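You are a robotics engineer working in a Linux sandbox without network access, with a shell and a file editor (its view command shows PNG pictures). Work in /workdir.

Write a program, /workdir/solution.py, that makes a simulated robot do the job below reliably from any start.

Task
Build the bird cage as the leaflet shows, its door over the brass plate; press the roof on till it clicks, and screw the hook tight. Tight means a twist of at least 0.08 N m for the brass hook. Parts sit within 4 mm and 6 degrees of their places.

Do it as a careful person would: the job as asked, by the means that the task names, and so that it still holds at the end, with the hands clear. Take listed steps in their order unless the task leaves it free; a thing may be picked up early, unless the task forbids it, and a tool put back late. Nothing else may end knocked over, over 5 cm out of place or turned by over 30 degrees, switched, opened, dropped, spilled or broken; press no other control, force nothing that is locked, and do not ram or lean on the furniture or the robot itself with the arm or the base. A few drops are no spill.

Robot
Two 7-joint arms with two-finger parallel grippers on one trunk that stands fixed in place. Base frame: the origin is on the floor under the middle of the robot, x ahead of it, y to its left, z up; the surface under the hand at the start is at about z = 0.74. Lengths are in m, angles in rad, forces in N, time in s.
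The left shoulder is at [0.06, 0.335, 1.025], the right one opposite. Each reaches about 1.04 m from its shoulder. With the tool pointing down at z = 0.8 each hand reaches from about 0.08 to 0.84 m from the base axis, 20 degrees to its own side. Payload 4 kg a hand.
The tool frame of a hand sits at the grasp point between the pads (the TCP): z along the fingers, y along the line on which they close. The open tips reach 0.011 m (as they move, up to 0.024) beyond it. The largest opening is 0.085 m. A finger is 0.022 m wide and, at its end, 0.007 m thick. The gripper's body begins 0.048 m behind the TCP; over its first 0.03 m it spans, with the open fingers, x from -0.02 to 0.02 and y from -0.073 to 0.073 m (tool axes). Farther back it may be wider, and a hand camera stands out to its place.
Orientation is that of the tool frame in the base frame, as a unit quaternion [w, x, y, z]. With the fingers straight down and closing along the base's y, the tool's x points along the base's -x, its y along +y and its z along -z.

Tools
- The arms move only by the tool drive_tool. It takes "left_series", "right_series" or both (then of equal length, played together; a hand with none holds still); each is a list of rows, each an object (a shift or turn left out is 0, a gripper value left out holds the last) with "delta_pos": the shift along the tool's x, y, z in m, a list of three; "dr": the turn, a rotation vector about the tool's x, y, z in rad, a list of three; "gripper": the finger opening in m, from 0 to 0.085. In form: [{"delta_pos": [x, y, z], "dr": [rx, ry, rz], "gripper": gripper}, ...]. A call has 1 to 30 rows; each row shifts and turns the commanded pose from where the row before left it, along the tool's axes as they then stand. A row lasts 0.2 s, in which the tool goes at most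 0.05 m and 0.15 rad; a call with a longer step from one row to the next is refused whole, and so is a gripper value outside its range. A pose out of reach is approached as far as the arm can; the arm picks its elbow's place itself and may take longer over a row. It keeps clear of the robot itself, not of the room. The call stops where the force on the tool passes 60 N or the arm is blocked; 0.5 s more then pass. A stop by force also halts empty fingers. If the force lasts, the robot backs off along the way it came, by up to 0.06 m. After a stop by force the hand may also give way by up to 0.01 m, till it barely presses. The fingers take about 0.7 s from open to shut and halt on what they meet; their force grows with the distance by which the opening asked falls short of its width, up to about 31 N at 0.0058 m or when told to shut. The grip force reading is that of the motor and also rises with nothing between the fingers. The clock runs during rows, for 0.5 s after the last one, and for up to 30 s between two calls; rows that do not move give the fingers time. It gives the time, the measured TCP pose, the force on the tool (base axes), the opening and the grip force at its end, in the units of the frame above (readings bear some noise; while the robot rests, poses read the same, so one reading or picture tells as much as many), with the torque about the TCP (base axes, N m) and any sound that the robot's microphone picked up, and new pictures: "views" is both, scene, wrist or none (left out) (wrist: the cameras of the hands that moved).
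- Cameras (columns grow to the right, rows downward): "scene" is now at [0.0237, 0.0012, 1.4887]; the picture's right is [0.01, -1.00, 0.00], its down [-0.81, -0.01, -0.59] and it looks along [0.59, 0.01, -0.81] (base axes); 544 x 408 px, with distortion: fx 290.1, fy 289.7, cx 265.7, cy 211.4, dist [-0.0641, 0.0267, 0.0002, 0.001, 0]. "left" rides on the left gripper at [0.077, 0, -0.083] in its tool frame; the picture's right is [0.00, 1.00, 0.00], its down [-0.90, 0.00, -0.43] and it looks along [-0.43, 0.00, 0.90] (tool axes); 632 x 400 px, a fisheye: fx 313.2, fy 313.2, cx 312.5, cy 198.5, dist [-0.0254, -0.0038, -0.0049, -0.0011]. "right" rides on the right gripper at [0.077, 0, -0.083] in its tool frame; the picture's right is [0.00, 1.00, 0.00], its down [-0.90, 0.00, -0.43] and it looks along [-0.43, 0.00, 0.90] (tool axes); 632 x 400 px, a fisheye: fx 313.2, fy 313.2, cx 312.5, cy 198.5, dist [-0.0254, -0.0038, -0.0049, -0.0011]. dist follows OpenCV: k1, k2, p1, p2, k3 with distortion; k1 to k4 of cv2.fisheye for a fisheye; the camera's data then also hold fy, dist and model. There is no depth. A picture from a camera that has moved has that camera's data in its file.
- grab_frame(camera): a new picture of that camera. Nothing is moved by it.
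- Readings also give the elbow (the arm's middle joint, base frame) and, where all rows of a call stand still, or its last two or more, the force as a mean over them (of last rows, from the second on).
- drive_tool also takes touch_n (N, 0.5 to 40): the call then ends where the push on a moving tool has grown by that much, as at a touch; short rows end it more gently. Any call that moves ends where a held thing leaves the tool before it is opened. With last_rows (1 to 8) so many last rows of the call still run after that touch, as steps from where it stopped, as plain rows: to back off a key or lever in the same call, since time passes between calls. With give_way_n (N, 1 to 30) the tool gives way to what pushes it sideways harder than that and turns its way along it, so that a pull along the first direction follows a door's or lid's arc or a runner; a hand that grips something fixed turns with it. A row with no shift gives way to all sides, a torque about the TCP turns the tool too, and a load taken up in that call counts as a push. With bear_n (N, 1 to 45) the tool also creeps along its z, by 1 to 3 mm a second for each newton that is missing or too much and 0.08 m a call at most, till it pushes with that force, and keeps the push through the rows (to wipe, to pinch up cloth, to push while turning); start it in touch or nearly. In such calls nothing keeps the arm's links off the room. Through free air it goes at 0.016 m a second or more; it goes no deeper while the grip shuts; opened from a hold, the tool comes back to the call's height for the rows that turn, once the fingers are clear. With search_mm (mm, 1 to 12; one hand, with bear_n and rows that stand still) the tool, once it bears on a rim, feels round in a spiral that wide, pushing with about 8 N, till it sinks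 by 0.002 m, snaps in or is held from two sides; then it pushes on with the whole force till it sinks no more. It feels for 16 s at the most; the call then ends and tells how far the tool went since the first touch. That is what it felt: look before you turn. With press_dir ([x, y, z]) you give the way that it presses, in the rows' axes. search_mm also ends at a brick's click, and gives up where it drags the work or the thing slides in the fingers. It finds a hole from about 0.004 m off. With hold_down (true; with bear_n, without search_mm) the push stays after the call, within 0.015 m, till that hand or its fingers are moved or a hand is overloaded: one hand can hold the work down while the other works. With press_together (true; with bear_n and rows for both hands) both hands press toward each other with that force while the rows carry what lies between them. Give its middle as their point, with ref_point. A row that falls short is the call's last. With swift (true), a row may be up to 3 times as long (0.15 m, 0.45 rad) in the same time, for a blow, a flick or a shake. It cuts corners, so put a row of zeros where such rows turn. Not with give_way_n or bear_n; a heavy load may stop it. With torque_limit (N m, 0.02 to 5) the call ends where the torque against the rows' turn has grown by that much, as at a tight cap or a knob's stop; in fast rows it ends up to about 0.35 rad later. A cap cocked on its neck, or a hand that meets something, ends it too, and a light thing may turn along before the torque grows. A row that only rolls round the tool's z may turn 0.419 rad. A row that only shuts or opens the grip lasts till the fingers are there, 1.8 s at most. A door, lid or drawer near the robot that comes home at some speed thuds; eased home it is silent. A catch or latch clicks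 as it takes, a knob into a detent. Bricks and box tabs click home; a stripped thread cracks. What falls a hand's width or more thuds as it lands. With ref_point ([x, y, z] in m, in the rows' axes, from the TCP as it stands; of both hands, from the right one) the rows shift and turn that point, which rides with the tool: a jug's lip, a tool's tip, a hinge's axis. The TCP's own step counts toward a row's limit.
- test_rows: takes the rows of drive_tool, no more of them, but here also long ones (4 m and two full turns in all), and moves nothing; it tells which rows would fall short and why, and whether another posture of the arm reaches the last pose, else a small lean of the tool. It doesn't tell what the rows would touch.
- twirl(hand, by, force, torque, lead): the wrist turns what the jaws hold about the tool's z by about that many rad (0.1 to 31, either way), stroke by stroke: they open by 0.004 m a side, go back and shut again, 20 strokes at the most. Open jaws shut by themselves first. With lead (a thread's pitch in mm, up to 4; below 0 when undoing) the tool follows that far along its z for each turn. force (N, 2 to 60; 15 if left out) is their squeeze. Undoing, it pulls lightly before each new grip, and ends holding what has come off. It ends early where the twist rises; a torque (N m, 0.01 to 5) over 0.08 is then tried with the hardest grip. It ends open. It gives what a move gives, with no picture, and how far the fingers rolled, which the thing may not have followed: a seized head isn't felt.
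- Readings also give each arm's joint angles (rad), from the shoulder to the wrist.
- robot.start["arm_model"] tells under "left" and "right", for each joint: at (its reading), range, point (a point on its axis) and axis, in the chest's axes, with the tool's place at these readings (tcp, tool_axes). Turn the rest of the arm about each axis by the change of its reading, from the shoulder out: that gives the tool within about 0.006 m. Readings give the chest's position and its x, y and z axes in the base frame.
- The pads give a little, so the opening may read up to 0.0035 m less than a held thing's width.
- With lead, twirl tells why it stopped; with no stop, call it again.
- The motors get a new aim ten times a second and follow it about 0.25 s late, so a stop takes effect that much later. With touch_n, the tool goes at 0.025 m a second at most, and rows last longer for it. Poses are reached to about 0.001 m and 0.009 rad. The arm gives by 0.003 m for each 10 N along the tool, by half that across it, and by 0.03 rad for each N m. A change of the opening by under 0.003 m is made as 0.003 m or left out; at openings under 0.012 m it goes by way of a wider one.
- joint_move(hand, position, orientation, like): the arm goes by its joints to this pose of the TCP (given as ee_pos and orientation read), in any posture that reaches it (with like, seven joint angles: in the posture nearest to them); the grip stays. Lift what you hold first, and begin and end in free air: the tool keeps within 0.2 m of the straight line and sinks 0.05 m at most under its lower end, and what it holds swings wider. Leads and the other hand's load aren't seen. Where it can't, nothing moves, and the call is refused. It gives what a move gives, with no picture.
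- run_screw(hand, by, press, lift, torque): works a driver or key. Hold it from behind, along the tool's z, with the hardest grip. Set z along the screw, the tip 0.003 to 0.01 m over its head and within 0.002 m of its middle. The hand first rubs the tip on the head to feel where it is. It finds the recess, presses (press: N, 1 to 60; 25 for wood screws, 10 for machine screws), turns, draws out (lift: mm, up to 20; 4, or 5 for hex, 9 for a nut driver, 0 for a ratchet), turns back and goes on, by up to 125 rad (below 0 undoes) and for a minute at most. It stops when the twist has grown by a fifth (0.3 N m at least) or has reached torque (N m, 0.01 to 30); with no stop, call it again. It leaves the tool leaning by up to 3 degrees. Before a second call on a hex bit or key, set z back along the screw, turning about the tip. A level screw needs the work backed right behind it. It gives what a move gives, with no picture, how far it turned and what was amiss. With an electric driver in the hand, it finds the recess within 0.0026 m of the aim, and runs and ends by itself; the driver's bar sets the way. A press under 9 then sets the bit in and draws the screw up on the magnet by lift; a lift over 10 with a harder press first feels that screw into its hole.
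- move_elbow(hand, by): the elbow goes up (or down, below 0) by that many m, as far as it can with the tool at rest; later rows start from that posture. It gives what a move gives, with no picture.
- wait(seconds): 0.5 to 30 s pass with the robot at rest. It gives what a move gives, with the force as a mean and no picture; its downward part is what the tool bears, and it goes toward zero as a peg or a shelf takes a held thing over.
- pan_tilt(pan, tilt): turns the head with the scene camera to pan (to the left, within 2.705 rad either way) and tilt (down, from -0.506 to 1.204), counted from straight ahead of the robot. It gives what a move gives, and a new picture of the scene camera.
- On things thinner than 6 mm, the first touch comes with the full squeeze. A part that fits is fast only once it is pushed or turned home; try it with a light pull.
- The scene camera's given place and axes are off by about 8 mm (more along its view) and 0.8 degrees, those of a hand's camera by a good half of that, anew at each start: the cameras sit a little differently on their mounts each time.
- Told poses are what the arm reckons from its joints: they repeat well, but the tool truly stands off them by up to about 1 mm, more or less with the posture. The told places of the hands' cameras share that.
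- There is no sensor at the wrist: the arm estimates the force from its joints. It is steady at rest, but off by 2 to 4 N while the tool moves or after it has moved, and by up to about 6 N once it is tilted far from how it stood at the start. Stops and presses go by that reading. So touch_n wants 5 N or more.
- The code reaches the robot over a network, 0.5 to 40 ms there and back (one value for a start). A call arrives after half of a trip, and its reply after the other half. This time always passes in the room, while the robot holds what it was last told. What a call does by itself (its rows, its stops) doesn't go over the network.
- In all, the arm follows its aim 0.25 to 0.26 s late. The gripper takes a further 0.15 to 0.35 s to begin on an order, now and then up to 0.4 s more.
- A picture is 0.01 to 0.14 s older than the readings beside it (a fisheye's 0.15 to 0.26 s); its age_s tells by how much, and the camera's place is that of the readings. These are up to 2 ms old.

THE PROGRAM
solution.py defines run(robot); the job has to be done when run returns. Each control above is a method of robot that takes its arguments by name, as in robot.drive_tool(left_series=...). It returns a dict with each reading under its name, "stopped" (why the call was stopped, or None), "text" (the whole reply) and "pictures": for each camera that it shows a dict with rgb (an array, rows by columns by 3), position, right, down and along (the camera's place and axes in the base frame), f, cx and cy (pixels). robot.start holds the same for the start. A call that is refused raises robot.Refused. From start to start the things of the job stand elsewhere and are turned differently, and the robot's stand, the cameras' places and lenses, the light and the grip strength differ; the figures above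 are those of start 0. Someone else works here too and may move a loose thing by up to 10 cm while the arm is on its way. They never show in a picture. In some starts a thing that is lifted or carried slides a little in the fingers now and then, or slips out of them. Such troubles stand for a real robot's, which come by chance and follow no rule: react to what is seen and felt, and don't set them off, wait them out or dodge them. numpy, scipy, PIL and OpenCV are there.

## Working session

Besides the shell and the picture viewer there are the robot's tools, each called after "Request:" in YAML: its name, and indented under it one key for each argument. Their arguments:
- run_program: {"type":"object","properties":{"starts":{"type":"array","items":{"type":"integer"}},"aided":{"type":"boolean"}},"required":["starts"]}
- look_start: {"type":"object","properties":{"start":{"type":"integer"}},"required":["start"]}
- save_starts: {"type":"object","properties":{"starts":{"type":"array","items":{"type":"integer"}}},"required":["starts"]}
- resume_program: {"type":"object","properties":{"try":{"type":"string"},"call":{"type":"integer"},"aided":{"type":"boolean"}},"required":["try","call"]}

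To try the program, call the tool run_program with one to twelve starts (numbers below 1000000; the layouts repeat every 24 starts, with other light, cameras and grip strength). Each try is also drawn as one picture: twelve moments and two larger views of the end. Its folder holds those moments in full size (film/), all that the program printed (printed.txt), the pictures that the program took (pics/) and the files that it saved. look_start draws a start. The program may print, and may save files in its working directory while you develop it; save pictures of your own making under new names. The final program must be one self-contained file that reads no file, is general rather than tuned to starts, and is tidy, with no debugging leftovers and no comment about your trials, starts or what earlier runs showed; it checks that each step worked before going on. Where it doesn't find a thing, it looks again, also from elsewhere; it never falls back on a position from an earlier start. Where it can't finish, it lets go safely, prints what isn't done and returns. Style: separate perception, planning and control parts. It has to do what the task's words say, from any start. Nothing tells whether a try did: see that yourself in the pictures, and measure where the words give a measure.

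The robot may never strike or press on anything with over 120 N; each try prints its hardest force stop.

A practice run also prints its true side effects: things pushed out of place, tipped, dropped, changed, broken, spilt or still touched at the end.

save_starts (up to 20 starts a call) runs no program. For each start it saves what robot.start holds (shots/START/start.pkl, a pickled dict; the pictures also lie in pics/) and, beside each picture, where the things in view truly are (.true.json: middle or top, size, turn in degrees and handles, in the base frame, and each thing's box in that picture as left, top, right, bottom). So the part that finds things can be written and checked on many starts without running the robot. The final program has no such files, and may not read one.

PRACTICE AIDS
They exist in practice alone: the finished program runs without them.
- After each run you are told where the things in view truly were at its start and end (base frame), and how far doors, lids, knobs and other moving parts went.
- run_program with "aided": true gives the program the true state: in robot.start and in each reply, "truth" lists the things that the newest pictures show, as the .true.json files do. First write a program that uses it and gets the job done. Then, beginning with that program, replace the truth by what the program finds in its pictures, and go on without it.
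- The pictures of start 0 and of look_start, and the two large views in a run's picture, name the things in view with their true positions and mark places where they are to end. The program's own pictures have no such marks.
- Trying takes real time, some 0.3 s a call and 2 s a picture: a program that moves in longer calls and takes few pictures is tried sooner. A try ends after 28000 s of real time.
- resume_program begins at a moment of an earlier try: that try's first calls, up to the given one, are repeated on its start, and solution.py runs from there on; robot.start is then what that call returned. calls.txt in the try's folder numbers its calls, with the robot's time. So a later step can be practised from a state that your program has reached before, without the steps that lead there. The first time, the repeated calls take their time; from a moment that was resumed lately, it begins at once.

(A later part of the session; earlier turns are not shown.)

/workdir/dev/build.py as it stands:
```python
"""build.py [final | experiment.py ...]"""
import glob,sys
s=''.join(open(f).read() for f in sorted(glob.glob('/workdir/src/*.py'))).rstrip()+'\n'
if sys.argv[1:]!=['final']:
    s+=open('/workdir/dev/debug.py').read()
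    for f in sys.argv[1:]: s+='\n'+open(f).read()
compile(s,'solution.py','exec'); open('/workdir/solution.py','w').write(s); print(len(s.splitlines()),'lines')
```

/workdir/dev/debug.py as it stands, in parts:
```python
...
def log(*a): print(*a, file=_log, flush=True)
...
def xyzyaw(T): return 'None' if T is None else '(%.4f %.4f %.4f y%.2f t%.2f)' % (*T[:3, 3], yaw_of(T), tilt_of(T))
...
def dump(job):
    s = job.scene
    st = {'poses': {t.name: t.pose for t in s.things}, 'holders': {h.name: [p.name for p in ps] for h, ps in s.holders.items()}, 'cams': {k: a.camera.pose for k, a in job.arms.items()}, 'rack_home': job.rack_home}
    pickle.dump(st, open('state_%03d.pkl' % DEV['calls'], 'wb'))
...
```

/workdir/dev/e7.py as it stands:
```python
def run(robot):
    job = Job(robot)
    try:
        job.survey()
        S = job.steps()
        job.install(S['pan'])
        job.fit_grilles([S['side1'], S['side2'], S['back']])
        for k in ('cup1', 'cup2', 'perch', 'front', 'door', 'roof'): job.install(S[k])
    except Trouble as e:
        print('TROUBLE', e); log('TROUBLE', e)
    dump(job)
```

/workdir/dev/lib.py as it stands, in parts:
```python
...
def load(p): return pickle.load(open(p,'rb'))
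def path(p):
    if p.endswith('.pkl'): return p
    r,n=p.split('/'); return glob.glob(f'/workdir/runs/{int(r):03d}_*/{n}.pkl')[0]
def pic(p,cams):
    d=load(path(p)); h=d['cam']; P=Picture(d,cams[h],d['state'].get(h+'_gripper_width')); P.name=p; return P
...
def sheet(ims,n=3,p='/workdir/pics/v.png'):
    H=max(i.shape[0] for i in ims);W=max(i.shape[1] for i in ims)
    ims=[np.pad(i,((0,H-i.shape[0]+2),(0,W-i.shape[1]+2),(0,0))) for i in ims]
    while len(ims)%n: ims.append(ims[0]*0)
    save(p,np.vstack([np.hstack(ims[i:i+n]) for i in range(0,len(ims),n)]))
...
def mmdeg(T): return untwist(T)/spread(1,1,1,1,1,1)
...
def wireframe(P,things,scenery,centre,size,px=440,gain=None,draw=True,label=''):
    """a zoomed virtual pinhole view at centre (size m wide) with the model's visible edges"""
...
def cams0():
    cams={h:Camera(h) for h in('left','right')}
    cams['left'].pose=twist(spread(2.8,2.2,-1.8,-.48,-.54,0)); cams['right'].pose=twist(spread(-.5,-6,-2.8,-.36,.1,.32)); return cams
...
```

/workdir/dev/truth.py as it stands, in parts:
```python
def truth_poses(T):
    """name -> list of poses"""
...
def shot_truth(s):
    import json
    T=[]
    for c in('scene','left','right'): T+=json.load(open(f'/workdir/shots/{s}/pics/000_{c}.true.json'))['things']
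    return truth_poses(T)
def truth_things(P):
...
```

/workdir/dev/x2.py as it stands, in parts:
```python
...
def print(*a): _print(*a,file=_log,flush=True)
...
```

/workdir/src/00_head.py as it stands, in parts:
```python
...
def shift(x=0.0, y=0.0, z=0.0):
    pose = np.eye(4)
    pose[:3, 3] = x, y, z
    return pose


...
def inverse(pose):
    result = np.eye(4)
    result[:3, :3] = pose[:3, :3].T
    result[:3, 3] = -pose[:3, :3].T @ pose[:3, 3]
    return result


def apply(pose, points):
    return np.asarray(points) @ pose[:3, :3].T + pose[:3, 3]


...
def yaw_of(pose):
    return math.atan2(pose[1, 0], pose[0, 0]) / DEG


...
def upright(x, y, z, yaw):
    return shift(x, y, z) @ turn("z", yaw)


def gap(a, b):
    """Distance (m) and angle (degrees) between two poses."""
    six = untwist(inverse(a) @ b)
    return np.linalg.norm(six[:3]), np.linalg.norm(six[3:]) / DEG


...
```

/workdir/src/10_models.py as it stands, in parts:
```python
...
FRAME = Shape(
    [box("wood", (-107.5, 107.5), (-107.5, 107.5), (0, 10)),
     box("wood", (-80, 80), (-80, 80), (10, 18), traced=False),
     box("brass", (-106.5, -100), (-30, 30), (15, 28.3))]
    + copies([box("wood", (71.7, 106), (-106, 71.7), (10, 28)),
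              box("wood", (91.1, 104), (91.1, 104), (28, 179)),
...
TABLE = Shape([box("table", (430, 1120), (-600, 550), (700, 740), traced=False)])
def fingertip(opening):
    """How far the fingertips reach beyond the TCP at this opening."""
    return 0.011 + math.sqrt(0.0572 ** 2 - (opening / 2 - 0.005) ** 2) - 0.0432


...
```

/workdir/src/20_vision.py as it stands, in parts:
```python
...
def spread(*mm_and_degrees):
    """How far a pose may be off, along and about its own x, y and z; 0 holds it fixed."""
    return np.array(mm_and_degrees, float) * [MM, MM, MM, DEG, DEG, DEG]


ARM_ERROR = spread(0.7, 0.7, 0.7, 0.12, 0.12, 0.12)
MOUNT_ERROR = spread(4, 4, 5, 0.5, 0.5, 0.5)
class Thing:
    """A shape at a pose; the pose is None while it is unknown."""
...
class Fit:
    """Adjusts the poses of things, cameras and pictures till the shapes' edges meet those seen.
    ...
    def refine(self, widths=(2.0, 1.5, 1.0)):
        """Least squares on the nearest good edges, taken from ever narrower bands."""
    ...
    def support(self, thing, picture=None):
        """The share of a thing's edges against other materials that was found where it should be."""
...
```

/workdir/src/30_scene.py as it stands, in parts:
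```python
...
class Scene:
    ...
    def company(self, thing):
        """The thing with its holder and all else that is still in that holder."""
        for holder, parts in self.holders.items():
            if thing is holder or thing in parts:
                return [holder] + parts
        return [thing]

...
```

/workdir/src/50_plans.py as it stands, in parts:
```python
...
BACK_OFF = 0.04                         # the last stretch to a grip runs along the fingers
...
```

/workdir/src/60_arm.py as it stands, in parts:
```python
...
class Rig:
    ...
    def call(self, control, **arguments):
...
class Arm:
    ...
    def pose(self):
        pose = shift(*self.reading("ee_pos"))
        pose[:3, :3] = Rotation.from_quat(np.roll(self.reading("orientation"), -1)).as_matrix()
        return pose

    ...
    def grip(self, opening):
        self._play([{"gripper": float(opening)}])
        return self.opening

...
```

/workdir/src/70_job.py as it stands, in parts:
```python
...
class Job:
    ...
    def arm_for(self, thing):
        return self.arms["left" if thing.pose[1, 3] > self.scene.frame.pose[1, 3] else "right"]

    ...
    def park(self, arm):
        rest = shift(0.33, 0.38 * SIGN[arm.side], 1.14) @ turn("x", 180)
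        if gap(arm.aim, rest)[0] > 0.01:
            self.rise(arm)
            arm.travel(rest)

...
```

```bash
cd /workdir && cat runs/009_start0/log.txt; ls runs/009_start0
```

```text
  #1 l joint 0  [0.3297, 0.3799, 1.1398] F [-0.2, 0.3, 1.4] [-0.07, 0.03, -0.05] w 0.0853 q [-0.22 -0.09 -0.03  1.65  0.    1.59  0.18] ey 0.33 t 7.8
  #2 r joint 0  [0.3298, -0.3799, 1.1401] F [0.4, -1.0, 0.4] [-0.12, 0.39, -0.07] w 0.0853 q [-0.18 -0.09  0.01  1.65  0.    1.59  0.19] ey -0.33 t 15.3
  #3 p000 scene 
  #4 l joint 0  [0.5002, -0.0004, 1.0461] F [2.2, 1.8, 1.8] [-0.3, 0.42, -0.13] w 0.0853 q [ 0.67  0.48 -0.03  1.24  0.1   1.28  2.6 ] ey 0.21 t 22.9
  #6 p001 left 
  #7 l joint 0  [0.606, 0.1065, 1.0405] F [0.4, -1.1, 0.8] [0.15, 0.04, -0.09] w 0.0853 q [ 0.2   0.84  0.04  0.68 -0.42  1.78 -2.75] ey 0.27 t 40.0
  #9 p002 left 
  #10 l joint 0  [0.5022, 0.0585, 1.0334] F [1.8, -1.4, 3.3] [0.24, 0.48, -0.08] w 0.0853 q [ 1.22  0.13  0.8   2.21  1.33 -0.21 -1.28] ey 0.28 t 47.5
  #12 p003 left 
  #13 l joint 0  [0.3301, 0.38, 1.1401] F [1.3, 0.9, -0.1] [-0.12, 0.16, -0.05] w 0.0853 q [-0.12 -0.1   0.06  1.65  0.01  1.59  0.17] ey 0.33 t 55.9
  #14 r joint 0  [0.5003, -0.0404, 1.0459] F [0.4, -0.9, 1.6] [0.04, 0.33, -0.01] w 0.0853 q [ 0.38  0.45 -0.39  1.32  0.27  1.26  2.53] ey -0.27 t 63.4
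  #16 p004 right 
  #17 r joint 0  [0.6061, -0.1466, 1.0402] F [0.7, 0.6, 1.1] [-0.27, 0.26, -0.07] w 0.0853 q [ 0.07  0.82 -0.16  0.73 -0.27  1.76 -2.75] ey -0.31 t 80.3
  #19 p005 right 
  #20 r joint 0  [0.5029, -0.0993, 1.0336] F [0.9, -1.7, 1.2] [-0.05, 0.43, 0.17] w 0.0853 q [ 1.25  0.09  0.97  2.26  1.44 -0.3  -1.28] ey -0.29 t 88.0
  #22 p006 right 
  #23 r joint 0  [0.3297, -0.3799, 1.1395] F [1.4, -1.2, 1.2] [0.07, 0.4, -0.09] w 0.0853 q [-0.09 -0.1   0.08  1.65  0.01  1.59  0.17] ey -0.33 t 98.4
     FIT cage frame:0.72/0.81/0.80/0.74/0.60/0.71 | cage frame [ 0.7 -0.6  0.   0.   0.   0.2] left [ 2.5  1.9 -0.3 -0.4 -0.5 -0.2] right [-1.8 -2.7 -3.  -0.   0.1  0. ] n 3116
== install ['floor pan']
== take ['floor pan']
  #24 l joint 0  [0.4886, 0.1737, 1.0303] F [-0.3, 0.8, 1.5] [-0.17, 0.04, -0.12] w 0.0853 q [ 0.37  0.37  0.03  1.45 -0.01  1.33 -1.93] ey 0.28 t 108.7
  #25 l drive 1  [0.4886, 0.1738, 1.0303] F [-0.3, 0.8, 1.5] [-0.16, 0.03, -0.13] w 0.03 q [ 0.37  0.37  0.03  1.45 -0.01  1.33 -1.93] ey 0.28 t 110.2
  #27 p007 left take floor pan
     FIT floor pan:0.69 | floor pan [-1.1 -1.8  0.   0.   0.  -0.2] n 133
  #28 l drive 6  [0.4872, 0.1746, 0.8258] F [1.4, 0.5, 2.8] [-0.19, 0.2, -0.16] w 0.03 q [ 0.35  0.62  0.01  1.79 -0.01  0.74 -1.92] ey 0.25 t 113.0
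  #30 p008 left take floor pan
     FIT floor pan:0.70 | floor pan [0.7 0.6 0.  0.  0.  0.4] n 143
  #31 l drive 1  [0.4876, 0.1739, 0.8161] F [1.0, 0.3, 4.2] [-0.16, 0.2, -0.07] w 0.03 q [ 0.35  0.63  0.01  1.8  -0.01  0.71 -1.93] ey 0.25 t 114.8
  #32 l drive 9 {'touch_n': 9} [0.4876, 0.1734, 0.7768] F [-0.3, 0.5, 2.1] [-0.13, 0.04, -0.09] w 0.03 q [ 0.36  0.71  0.01  1.82 -0.02  0.61 -1.92] ey 0.24 t 117.1
  #33 l drive 1  [0.4876, 0.1733, 0.7768] F [-0.1, 0.2, 1.7] [-0.1, 0.07, -0.09] w 0.0 q [ 0.36  0.71  0.01  1.82 -0.02  0.61 -1.92] ey 0.24 t 118.6
TROUBLE the fingers did not close on the floor pan
calls.txt
f001_p006.jpg
f002_p007.jpg
f003_p008.jpg
film
film.png
log.txt
p000.pkl
p001.pkl
p002.pkl
p003.pkl
p004.pkl
p005.pkl
p006.pkl
p007.pkl
p008.pkl
pics
printed.txt
solution.py
state_023.pkl
state_033.pkl
```

View /workdir/runs/009_start0/film.png

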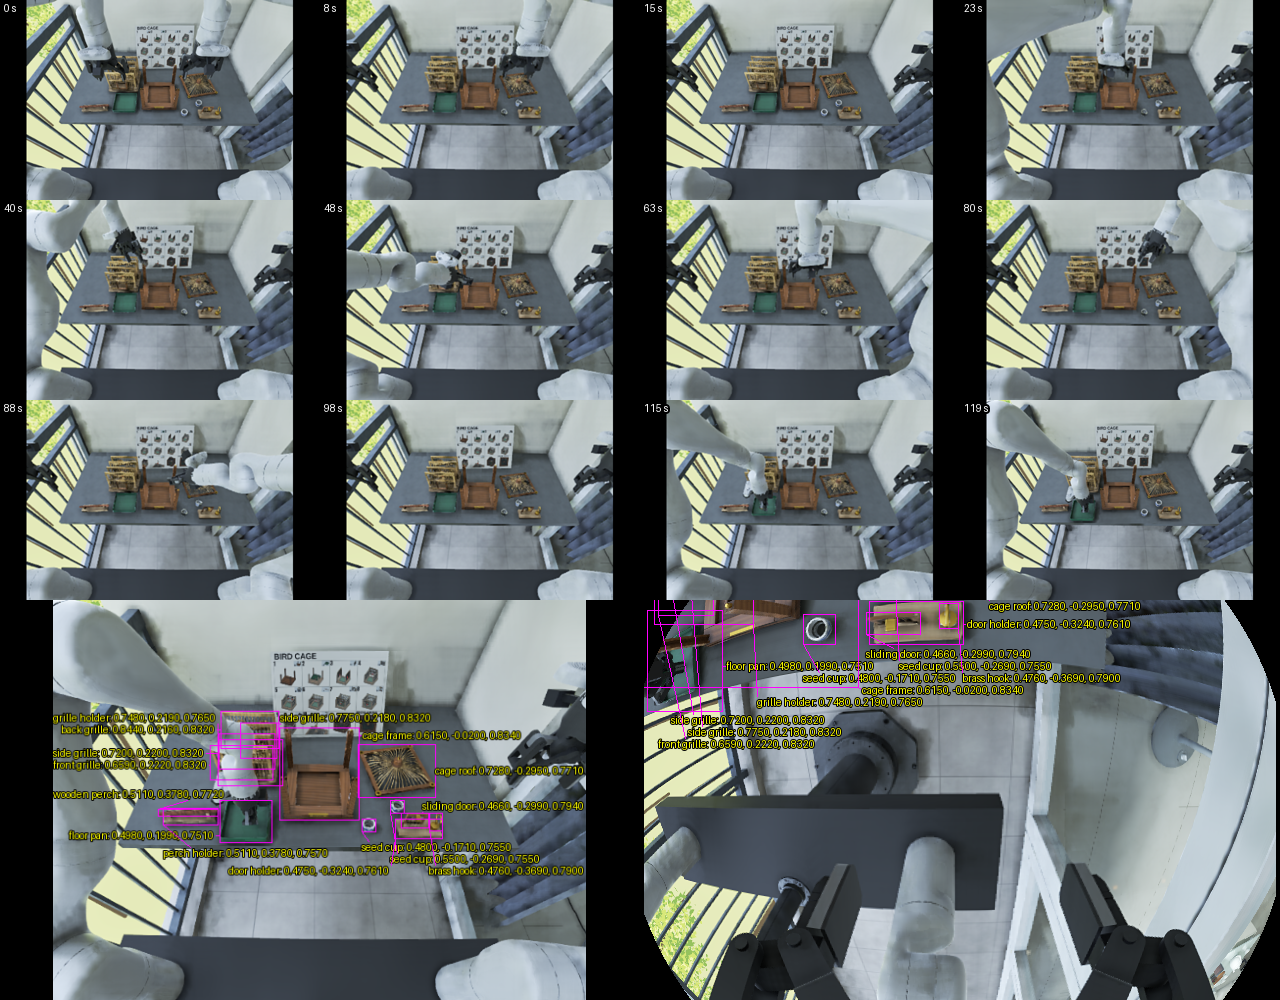

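```bash
cd /workdir && cat runs/009_start0/calls.txt | tail -14; python3 - <<'E'
exec(open('dev/lib.py').read())
for n in ('007','008'):
    d=load(path('9/p'+n)); print([ (t['name'],t['centre']) for t in d['truth'] if 'pan' in t['name']])
a=cv2.imread('runs/009_start0/f002_p007.jpg');b=cv2.imread('runs/009_start0/f003_p008.jpg')
cv2.imwrite('pics/v.png',cv2.resize(np.hstack([a,b]),None,fx=.7,fy=.7))
E
```

```text
20 88.0 s joint_move
21 89.0 s wait
22 89.0 s grab_frame
23 98.4 s joint_move
24 108.7 s joint_move
25 110.2 s drive_tool
26 111.2 s wait
27 111.2 s grab_frame
28 113.0 s drive_tool
29 114.0 s wait
30 114.0 s grab_frame
31 114.8 s drive_tool
32 117.1 s drive_tool
33 118.6 s drive_tool
[('floor pan', [0.557, 0.195, 0.751])]
[('floor pan', [0.557, 0.195, 0.751])]
```

View /workdir/pics/v.png

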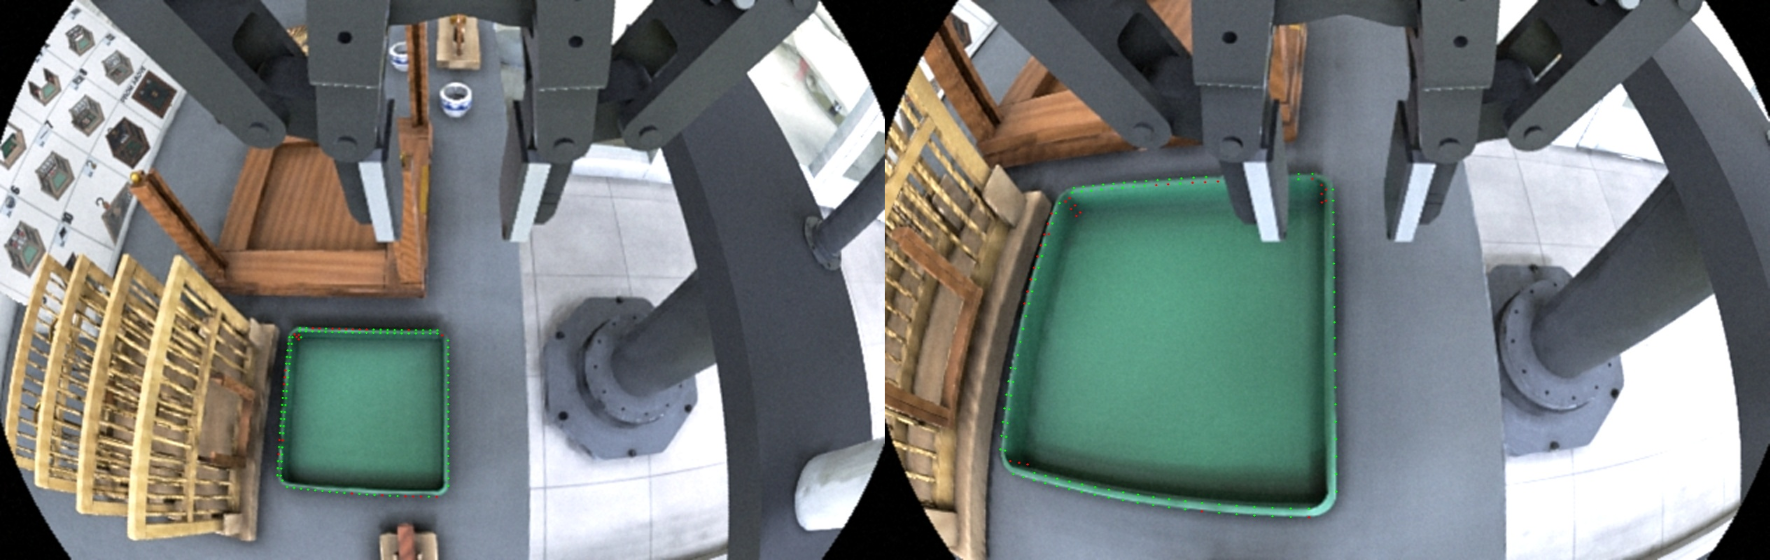

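```bash
cd /workdir
cat > dev/aid.py <<'E'
exec_truth = True
def _by_key(s): return dict(frame=s.frame, pan=s.pan, rack=s.rack, front=s.front, side1=s.sides[0], side2=s.sides[1], back=s.back, cup1=s.cups[0], cup2=s.cups[1], perch=s.perch, pholder=s.perch_holder, door=s.door, dholder=s.door_holder, roof=s.roof, hook=s.hook)
def _find_all(self):
    T = list(self.rig.robot.start['truth']) + list(self.rig.call('grab_frame', camera='scene')['truth'])
    W = truth_things(truth_poses(T)); s = self.scene
    for k, t in _by_key(s).items(): t.pose = W[k].pose
Job.find_all = _find_all
def _refind(self, part):
    P = truth_poses(self.rig.call('grab_frame', camera='scene')['truth'])
    name = {'floor pan': 'floor pan', 'roof': 'cage roof', 'perch': 'wooden perch', 'hook': 'brass hook'}.get(part.name, part.name.replace('first ', '').replace('second ', ''))
    new = min(P[name], key=lambda p: gap(p, part.pose)[0]); log('   REFIND', part.name, xyzyaw(part.pose), xyzyaw(new))
    move = new @ inverse(part.pose)
    if gap(new, part.pose)[0] > 0.004:
        for t in self.scene.company(part): t.pose = move @ t.pose
_install = Job.install
def _retry(self, step):
    for k in range(2):
        try: return _install(self, step)
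        except Trouble as e:
            log('TROUBLE', e)
            if k or not any(w in str(e) for w in ('did not close', 'met something', 'not where')): raise
            arm = self.arm_for(step.part); arm.grip(step.grips.opening); arm.move(arm.aim @ shift(z=-BACK_OFF)); self.park(arm); _refind(self, step.part)
Job.install = _retry
E
python3 dev/build.py dev/truth.py dev/aid.py dev/e7.py
```

```text
1602 lines
```

Request:
run_program:
  starts: [0]
  aided: true

```text
start 0: the program ran to its end; ended at 139 s after 42 calls; force stops 0; side effects: cage pan is still touched; picture: runs/010_start0/film.png
truly, at the start (base frame, m): side grille middle [0.72, 0.22, 0.832], turned -92.0 degrees; side grille middle [0.775, 0.218, 0.832], turned -92.0 degrees; back grille middle [0.844, 0.216, 0.832], turned -92.0 degrees; front grille middle [0.659, 0.222, 0.832], turned -92.0 degrees; sliding door middle [0.466, -0.299, 0.794], turned -90.0 degrees; floor pan middle [0.557, 0.195, 0.751], turned -89.0 degrees; wooden perch middle [0.511, 0.378, 0.772], turned -86.0 degrees; seed cup middle [0.48, -0.171, 0.755], turned -105.0 degrees; seed cup middle [0.55, -0.269, 0.755], turned -101.0 degrees; cage roof middle [0.728, -0.295, 0.771], turned -78.0 degrees; brass hook middle [0.476, -0.369, 0.79], turned 0.0 degrees; door holder middle [0.475, -0.324, 0.761], turned -90.0 degrees; perch holder middle [0.511, 0.378, 0.757], turned -86.0 degrees; cage frame middle [0.615, -0.02, 0.834], turned -90.0 degrees
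truly, at the end (base frame, m): side grille middle [0.72, 0.22, 0.832], turned -92.0 degrees; side grille middle [0.775, 0.218, 0.832], turned -92.0 degrees; back grille middle [0.844, 0.216, 0.832], turned -92.0 degrees; front grille middle [0.659, 0.222, 0.832], turned -92.0 degrees; sliding door middle [0.466, -0.299, 0.794], turned -90.0 degrees; floor pan middle [0.615, -0.021, 0.794], turned -90.0 degrees; wooden perch middle [0.511, 0.378, 0.772], turned -86.0 degrees; seed cup middle [0.48, -0.171, 0.755], turned -105.0 degrees; cage roof middle [0.728, -0.295, 0.771], turned -78.0 degrees; brass hook middle [0.476, -0.369, 0.79], turned 0.0 degrees; cage frame middle [0.615, -0.02, 0.834], turned -90.0 degrees; door holder middle [0.475, -0.324, 0.761], turned -90.0 degrees; grille holder middle [0.748, 0.219, 0.765], turned -92.0 degrees; perch holder middle [0.511, 0.378, 0.757], turned -86.0 degrees; cage leaflet middle [0.993, -0.059, 0.873], turned -88.0 degrees
TROUBLE the floor pan is not seen in the hand
```

```bash
cd /workdir && tail -32 runs/010_start0/log.txt | cut -c1-200; ls runs/010_start0/*.jpg; cp runs/010_start0/f004*.jpg pics/v.jpg
```

```text
  #12 p003 left 
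  #13 l joint 0  [0.3301, 0.38, 1.1401] F [1.3, 1.0, -0.2] [-0.13, 0.19, -0.06] w 0.0853 q [-0.09 -0.1   0.08  1.65  0.01  1.59  0.17] ey 0.33 t 55.9
  #14 r joint 0  [0.5008, -0.04, 1.0457] F [0.4, -0.9, 1.4] [0.03, 0.31, 0.0] w 0.0853 q [ 0.39  0.45 -0.38  1.32  0.26  1.26  2.53] ey -0.27 t 63.4
  #16 p004 right 
  #17 r joint 0  [0.6055, -0.1466, 1.0393] F [1.1, 0.6, 0.7] [-0.22, 0.25, -0.09] w 0.0853 q [ 0.06  0.82 -0.18  0.73 -0.26  1.75 -2.75] ey -0.32 t 80.3
  #19 p005 right 
  #20 r joint 0  [0.5022, -0.0984, 1.0337] F [1.1, -1.9, 1.0] [-0.01, 0.42, 0.2] w 0.0853 q [ 1.26  0.09  0.98  2.26  1.42 -0.3  -1.26] ey -0.29 t 88.0
  #22 p006 right 
  #23 r joint 0  [0.3306, -0.3799, 1.1403] F [1.1, -1.2, 1.1] [0.06, 0.34, -0.08] w 0.0853 q [-0.16 -0.09  0.02  1.65  0.01  1.59  0.18] ey -0.33 t 98.4
     FIT cage frame:0.71/0.85/0.80/0.74/0.60/0.69 | cage frame [ 0.3 -0.4  0.   0.   0.   0.1] left [ 2.6  2.8 -2.1 -0.4 -0.4 -0.1] right [-1.7 -2.6 -3.1 -0.   0.   0.1] n 3097
== install ['floor pan']
== take ['floor pan']
  #24 l joint 0  [0.489, 0.1737, 1.0299] F [0.4, 0.9, 1.6] [-0.16, 0.11, -0.13] w 0.0853 q [ 0.36  0.37  0.02  1.45 -0.01  1.32 -1.93] ey 0.28 t 108.8
  #25 l drive 1  [0.489, 0.1737, 1.0299] F [0.5, 0.9, 1.6] [-0.16, 0.11, -0.13] w 0.03 q [ 0.36  0.37  0.02  1.45 -0.01  1.32 -1.93] ey 0.28 t 110.3
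  #27 p007 left take floor pan
     FIT floor pan:0.69 | floor pan [-0.5 -1.3  0.   0.   0.   0.1] n 133
  #28 l drive 6  [0.487, 0.1747, 0.8257] F [1.7, 0.9, 3.6] [-0.24, 0.22, -0.14] w 0.03 q [ 0.37  0.62  0.03  1.78 -0.03  0.74 -1.91] ey 0.25 t 113.1
  #30 p008 left take floor pan
     FIT floor pan:0.68 | floor pan [-0.  -0.   0.   0.   0.  -0.1] n 136
  #31 l drive 1  [0.4876, 0.1744, 0.8158] F [1.9, 1.5, 4.5] [-0.41, 0.26, -0.14] w 0.03 q [ 0.37  0.64  0.03  1.79 -0.03  0.72 -1.91] ey 0.25 t 114.9
  #32 l drive 9 {'touch_n': 9} [0.4871, 0.175, 0.7767] F [-0.2, 0.6, 2.1] [-0.16, -0.02, -0.05] w 0.03 q [ 0.35  0.71  0.01  1.82 -0.01  0.62 -1.92] ey 0.24 t 117.2
  #33 l drive 1  [0.4871, 0.1747, 0.7759] F [-0.1, 0.6, 2.0] [-0.12, -0.02, -0.08] w 0.0027 q [ 0.35  0.71  0.01  1.82 -0.01  0.61 -1.92] ey 0.24 t 118.7
  #34 l drive 12  [0.4878, 0.1747, 0.9733] F [0.2, -0.8, 1.1] [0.06, 0.03, -0.09] w 0.0027 q [ 0.38  0.41  0.04  1.58 -0.02  1.16 -1.92] ey 0.27 t 121.6
  #35 r joint 0  [0.5002, -0.2193, 1.0295] F [1.0, -3.6, 1.1] [-0.13, 0.7, 0.4] w 0.0853 q [-0.5   0.49 -0.03  2.23  1.63 -1.3  -0.43] ey -0.43 t 130.8
  #36 r drive 5  [0.5238, -0.1796, 0.8976] F [-0.1, -2.6, 3.1] [-0.42, 0.57, 0.09] w 0.0853 q [-0.39  0.9  -0.07  2.23  1.4  -1.26 -0.01] ey -0.46 t 132.3
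  #37 l drive 8  [0.5469, -0.04, 0.973] F [-0.1, 1.2, 0.6] [-0.29, -0.03, -0.04] w 0.0027 q [ 0.65  0.8   0.02  0.89 -0.01  1.46 -2.21] ey 0.15 t 134.4
  #38 l drive 8  [0.547, -0.0401, 0.8207] F [0.2, 1.2, 0.9] [-0.36, 0.04, -0.12] w 0.0027 q [ 0.65  0.92  0.    1.14 -0.    1.08 -2.22] ey 0.13 t 136.5
  #40 p009 left take floor pan
  #42 p010 right take floor pan
     FIT floor pan:0.46/0.06 cage frame:0.71/0.62 | floor pan [-1.5 -0.2  1.1  1.1  0.  -0.2] n 680
TROUBLE the floor pan is not seen in the hand
TROUBLE the floor pan is not seen in the hand
runs/010_start0/f001_p006.jpg
runs/010_start0/f002_p007.jpg
runs/010_start0/f003_p008.jpg
runs/010_start0/f004_p010.jpg
```

View /workdir/pics/v.jpg

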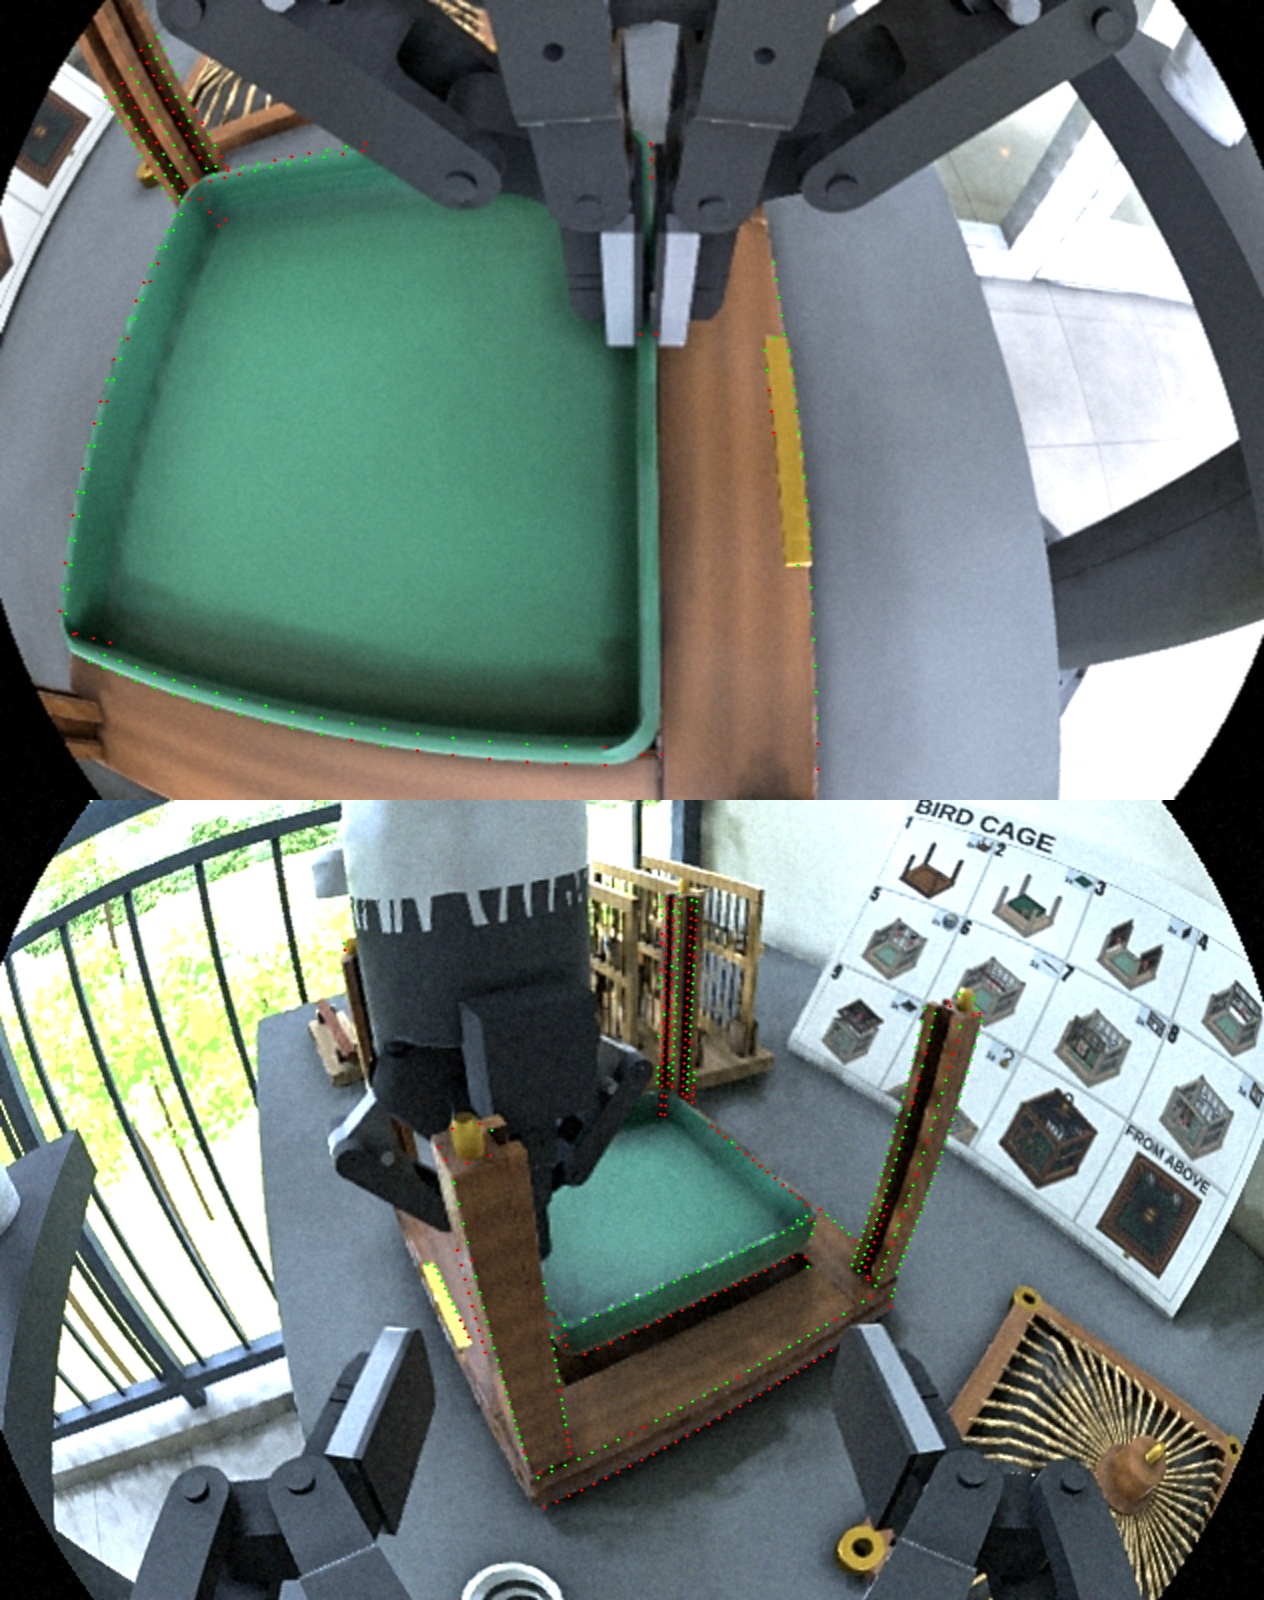

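```bash
cd /workdir && python3 - <<'E'
import cv2,numpy as np
a=cv2.imread('runs/010_start0/f001_p006.jpg'); t=np.split(a,6)
cv2.imwrite('pics/v.png',cv2.resize(np.vstack([np.hstack([t[i],t[i+3]]) for i in range(3)]),None,fx=.72,fy=.72,interpolation=cv2.INTER_AREA))
E
cat dev/f1.py
```

```text
exec(open('/workdir/dev/lib.py').read())
import inspect
cams={h:Camera(h) for h in('left','right')}
cams['left'].pose=twist(spread(2.6,3,-2,-.33,-.45,.03)); cams['right'].pose=twist(spread(-1,-5,-2,-.2,.12,.32))
names='3/frame0 3/frame1 4/post0 4/post1 4/post2 4/post3 4/post4 3/pan0 3/rack0 3/roof0 3/cup0 3/door0'.split()
pics=[pic(n,cams) for n in names]
def frame(b=108,bz=8,fz=18,so=106,si=72,sz=28.3,pi=91.1,po=104,ch=86,g0=91.4,g1=98.7,top=179,pin=97.5,pd=6.3,px=106.5,pw=30,px2=100,co=104,ci=86):
    return Shape([box("wood", (-b, b), (-b, b), (0, bz)),box("wood", (-80, 80), (-80, 80), (bz, fz),False),
     box("brass", (-px, -px2), (-pw, pw), (15, sz+.3))]
    + copies([box("wood", (si, so), (-so, si), (bz, sz)),
              box("wood", (pi, po), (pi, po), (sz, top)),
              box("wood", (ch, pi), (g1, co), (sz, top)),
              box("wood", (g1, co), (ch, pi), (sz, top)),
              box("wood", (ci, g0), (ci, g0), (sz, top)),
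              disc("brass", pd, (top, 188), (pin, pin))], (0, 90, 180, 270)), spacing=4.01)
F=Thing('frame',frame(),upright(.615,-.02,.74,0))
free={cams['left']:MOUNT_ERROR,cams['right']:MOUNT_ERROR,**{p:ARM_ERROR for p in pics}}
D={k:v.default for k,v in inspect.signature(frame).parameters.items()}
Fit(pics,[F],[Thing('t',TABLE,np.eye(4))],free).refine((3,2,1))
fit=dimfit(pics,[([F],frame,D)],[Thing('t',TABLE,np.eye(4))],free,rounds=5)
print({h:mmdeg(c.pose) for h,c in cams.items()})
by={p.name:p for p in pics}
ims=[]
for n,c,s in [('3/frame1',(-106,-60,15),.12),('3/cup0',(-106,-90,15),.1),('3/pan0',(-90,106,15),.1),('3/roof0',(0,-106,15),.12),('3/frame1',(72,50,20),.1),('4/post0',(50,-72,20),.1)]:
    ims+=[wireframe(by[n],[F],[],apply(F.pose,np.array(c)*MM),s,330,draw=d) for d in(0,1)]
sheet(ims,4)
```

View /workdir/pics/v.png

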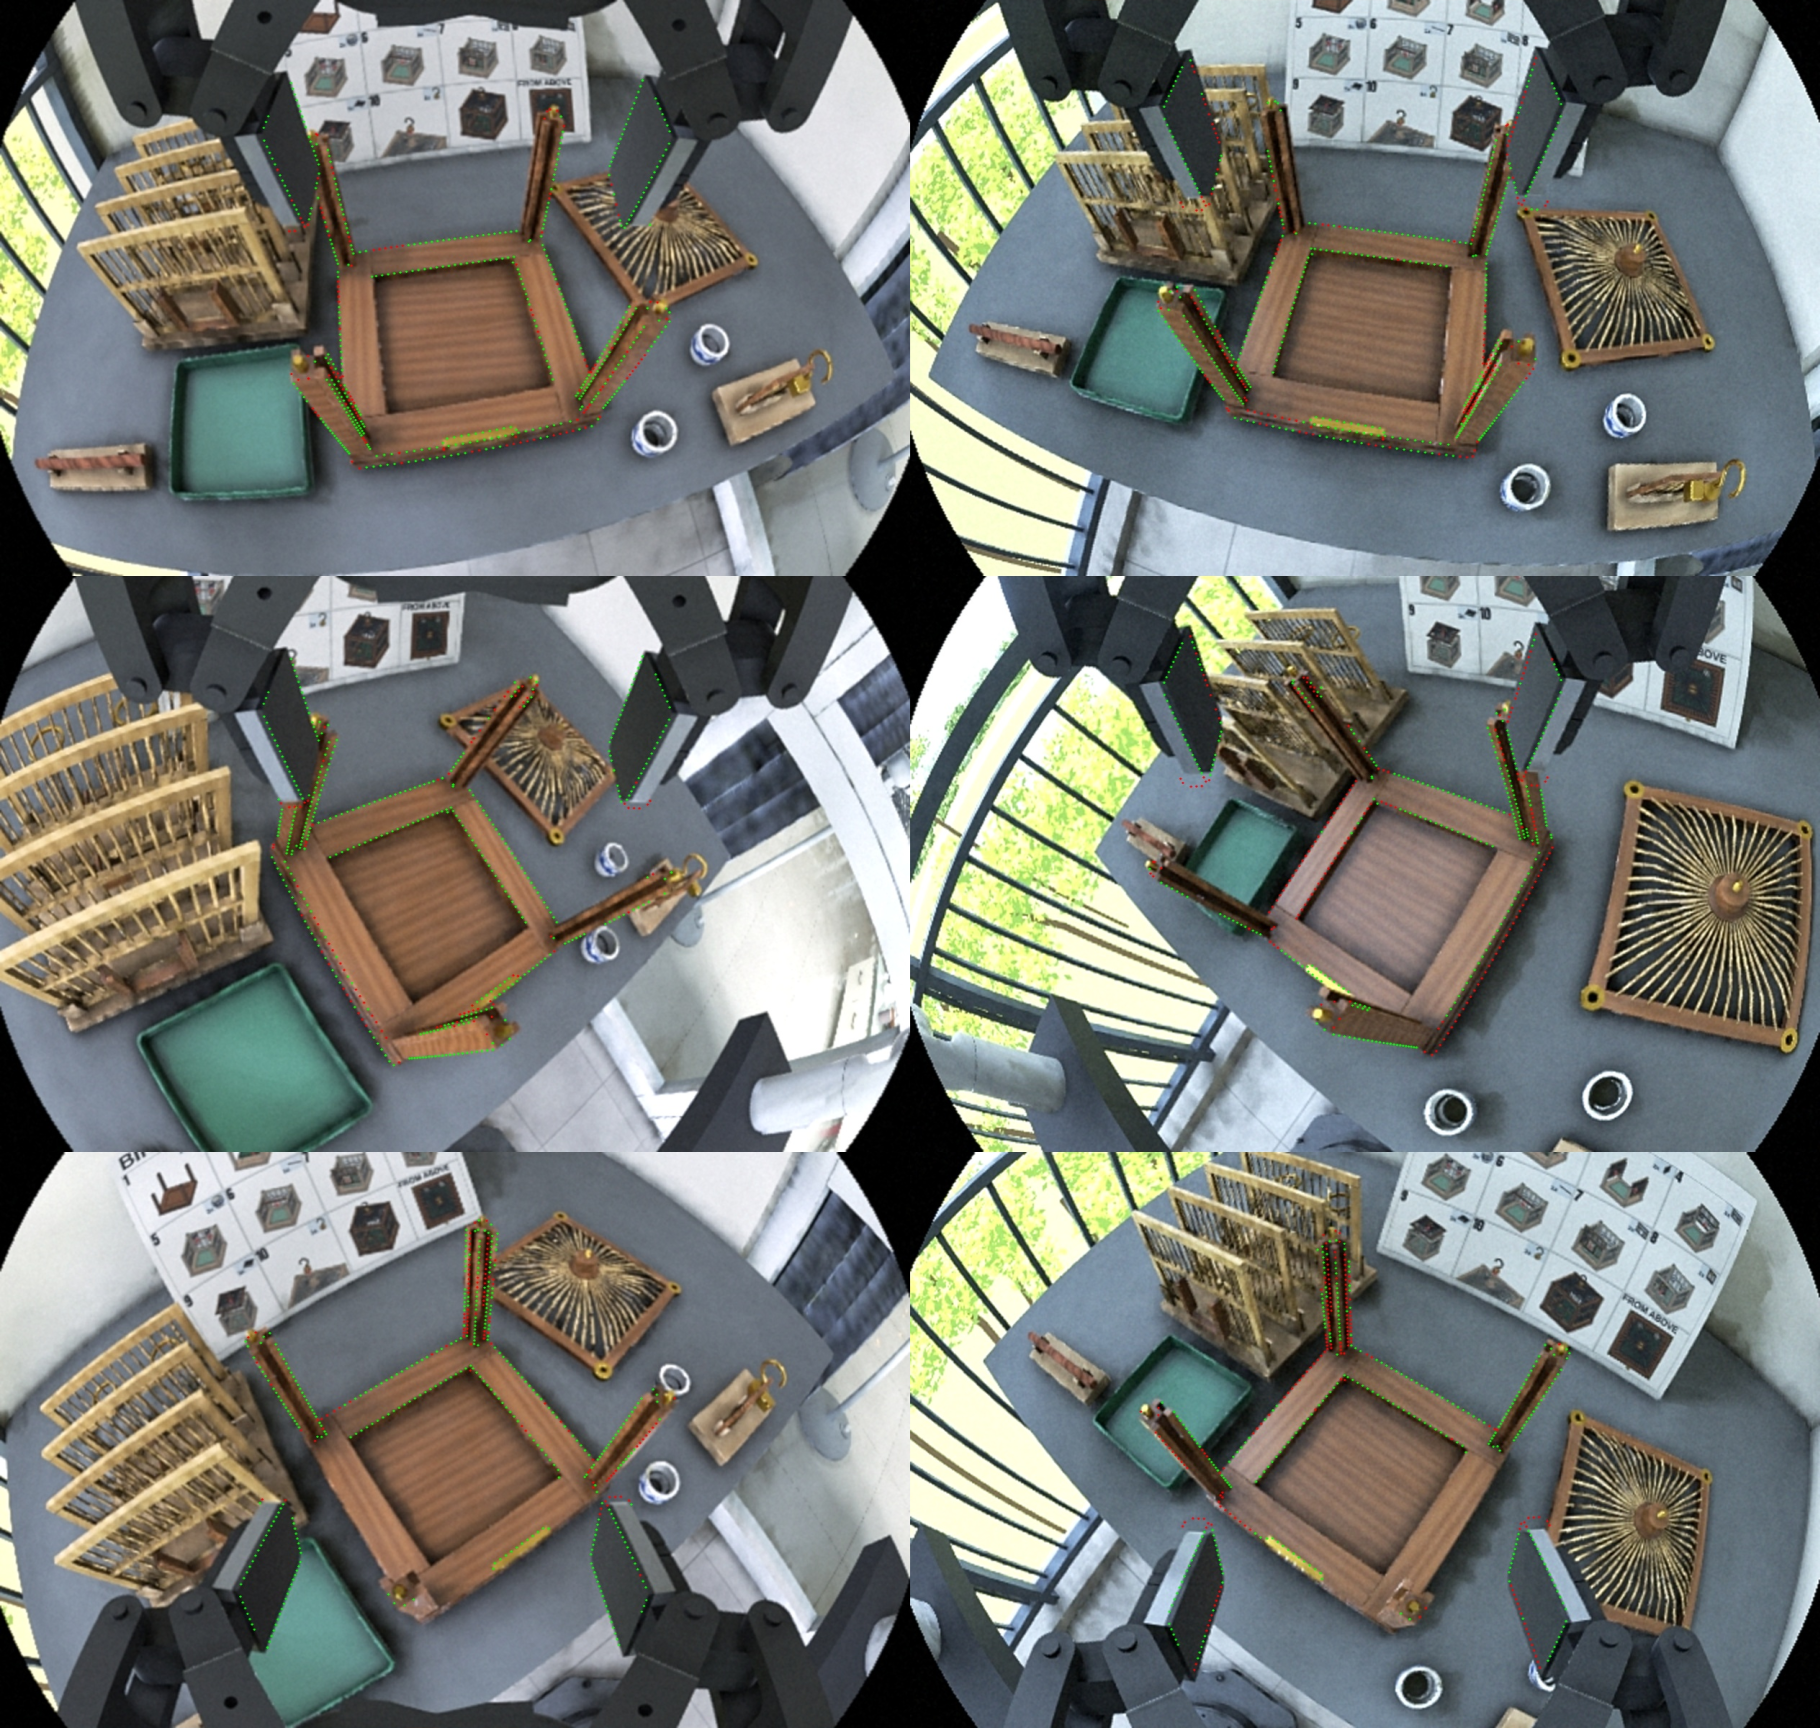

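```bash
cd /workdir && cat > dev/f5.py <<'E'
exec(open('/workdir/dev/lib.py').read())
cams=cams0()
names='3/frame0 3/frame1 4/post0 4/post1 4/post2 4/post3 4/post4 3/pan0 3/rack0 3/roof0 3/cup0 3/door0'.split()+['10/p%03d'%i for i in range(1,7)]+['9/p%03d'%i for i in range(1,9)]
pics=[pic(n,cams) for n in names]
F=Thing('frame',FRAME,upright(.615,-.02,.74,0))
W=truth_things(shot_truth(0)) if 0 else {}
for it in range(2):
    free={cams['left']:MOUNT_ERROR,cams['right']:MOUNT_ERROR,F:spread(.5,.5,0,0,0,.2),**{p:ARM_ERROR for p in pics}}
    if it==0: fit=Fit(pics,[F],[Thing('t',TABLE,np.eye(4))],free)
    fit.refine((3,2,1))
    print({h:mmdeg(c.pose) for h,c in cams.items()},F.pose[:3,3]*1000,yaw_of(F.pose))
sd=np.sqrt(np.diag(np.linalg.inv(fit.information)))*fit.scale; print((sd[:12].reshape(2,6)/spread(1,1,1,1,1,1)))
for p in pics: print(p.name,p.camera.name,round(fit.support(F,p),2),mmdeg(p.pose))
pickle.dump({h:c.pose for h,c in cams.items()},open('dev/cams0.pkl','wb'))
by={p.name:p for p in pics}
ims=[]
for n in ('10/p002','10/p005','9/p007'):
    P=by[n]; T=Thing('pads',P.pads,P.tool); w=load(path(n))['state'][P.camera.name+'_gripper_width']
    for s in(1,-1): ims+=[wireframe(P,[T],[],apply(P.tool,(0,s*w/2,fingertip(w)-.018)),.06,440)]
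sheet(ims,3)
E
python3 dev/f5.py
```

```text
{'left': array([ 2.76,  2.64, -1.97, -0.39, -0.56,  0.08]), 'right': array([-0.61, -5.83, -3.34, -0.32, -0.01,  0.27])} [614.81 -20.29 740.  ] -0.05583194146872013
{'left': array([ 2.75,  2.64, -1.96, -0.39, -0.56,  0.08]), 'right': array([-0.63, -5.81, -3.33, -0.32, -0.01,  0.27])} [614.81 -20.29 740.  ] -0.0529128946958788
[[0.34 0.32 0.26 0.05 0.05 0.07]
 [0.42 0.41 0.31 0.06 0.06 0.07]]
3/frame0 right 0.7 [ 0.33  0.21  0.03 -0.04  0.07  0.02]
3/frame1 right 0.61 [ 0.68 -0.11 -0.36  0.01  0.15  0.04]
4/post0 left 0.83 [-0.4   0.04 -0.22 -0.01 -0.04 -0.02]
4/post1 left 0.87 [ 0.18  0.28  0.62 -0.01  0.02  0.01]
4/post2 left 0.82 [ 0.04  0.16 -0.3  -0.06 -0.03  0.03]
4/post3 left 0.79 [-0.01  0.09  0.07 -0.01 -0.01  0.02]
4/post4 left 0.72 [ 0.06  0.18  0.02 -0.01  0.03 -0.  ]
3/pan0 left 0.75 [ 0.09 -0.14 -0.54  0.01 -0.02  0.  ]
3/rack0 left 0.76 [-0.04  0.19 -0.39 -0.05 -0.07 -0.05]
3/roof0 right 0.52 [-0.42  0.03  0.12 -0.03 -0.05  0.01]
3/cup0 right 0.42 [0.42 0.07 0.24 0.03 0.01 0.05]
3/door0 right 0.18 [-0.43  0.03  0.08  0.   -0.03  0.01]
10/p001 left 0.68 [-0.29 -0.2  -0.11  0.02 -0.02  0.  ]
10/p002 left 0.75 [-0.17  0.05  0.13 -0.03  0.04  0.01]
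10/p003 left 0.76 [ 0.21 -0.3   0.04  0.05  0.03 -0.  ]
10/p004 right 0.66 [ 0.56  0.04 -0.06 -0.02  0.09  0.  ]
10/p005 right 0.51 [-0.08  0.27  0.16 -0.05 -0.08 -0.03]
10/p006 right 0.53 [-0.7  -0.38 -0.11  0.08 -0.1  -0.04]
9/p001 left 0.69 [-0.31 -0.16 -0.24  0.02 -0.05 -0.01]
9/p002 left 0.73 [-0.08  0.12  0.25 -0.02  0.04  0.03]
9/p003 left 0.78 [ 0.29 -0.21  0.15  0.04  0.04  0.01]
9/p004 right 0.67 [ 0.48  0.13 -0.11 -0.04  0.11  0.01]
9/p005 right 0.51 [-0.16  0.14  0.02 -0.03 -0.08 -0.03]
9/p006 right 0.54 [-0.7  -0.42 -0.03  0.09 -0.1  -0.04]
9/p007 left 0.8 [ 0.17  0.03  0.25  0.03  0.03 -0.  ]
9/p008 left 0.38 [ 0.26 -0.12  0.26  0.04 -0.   -0.02]
```

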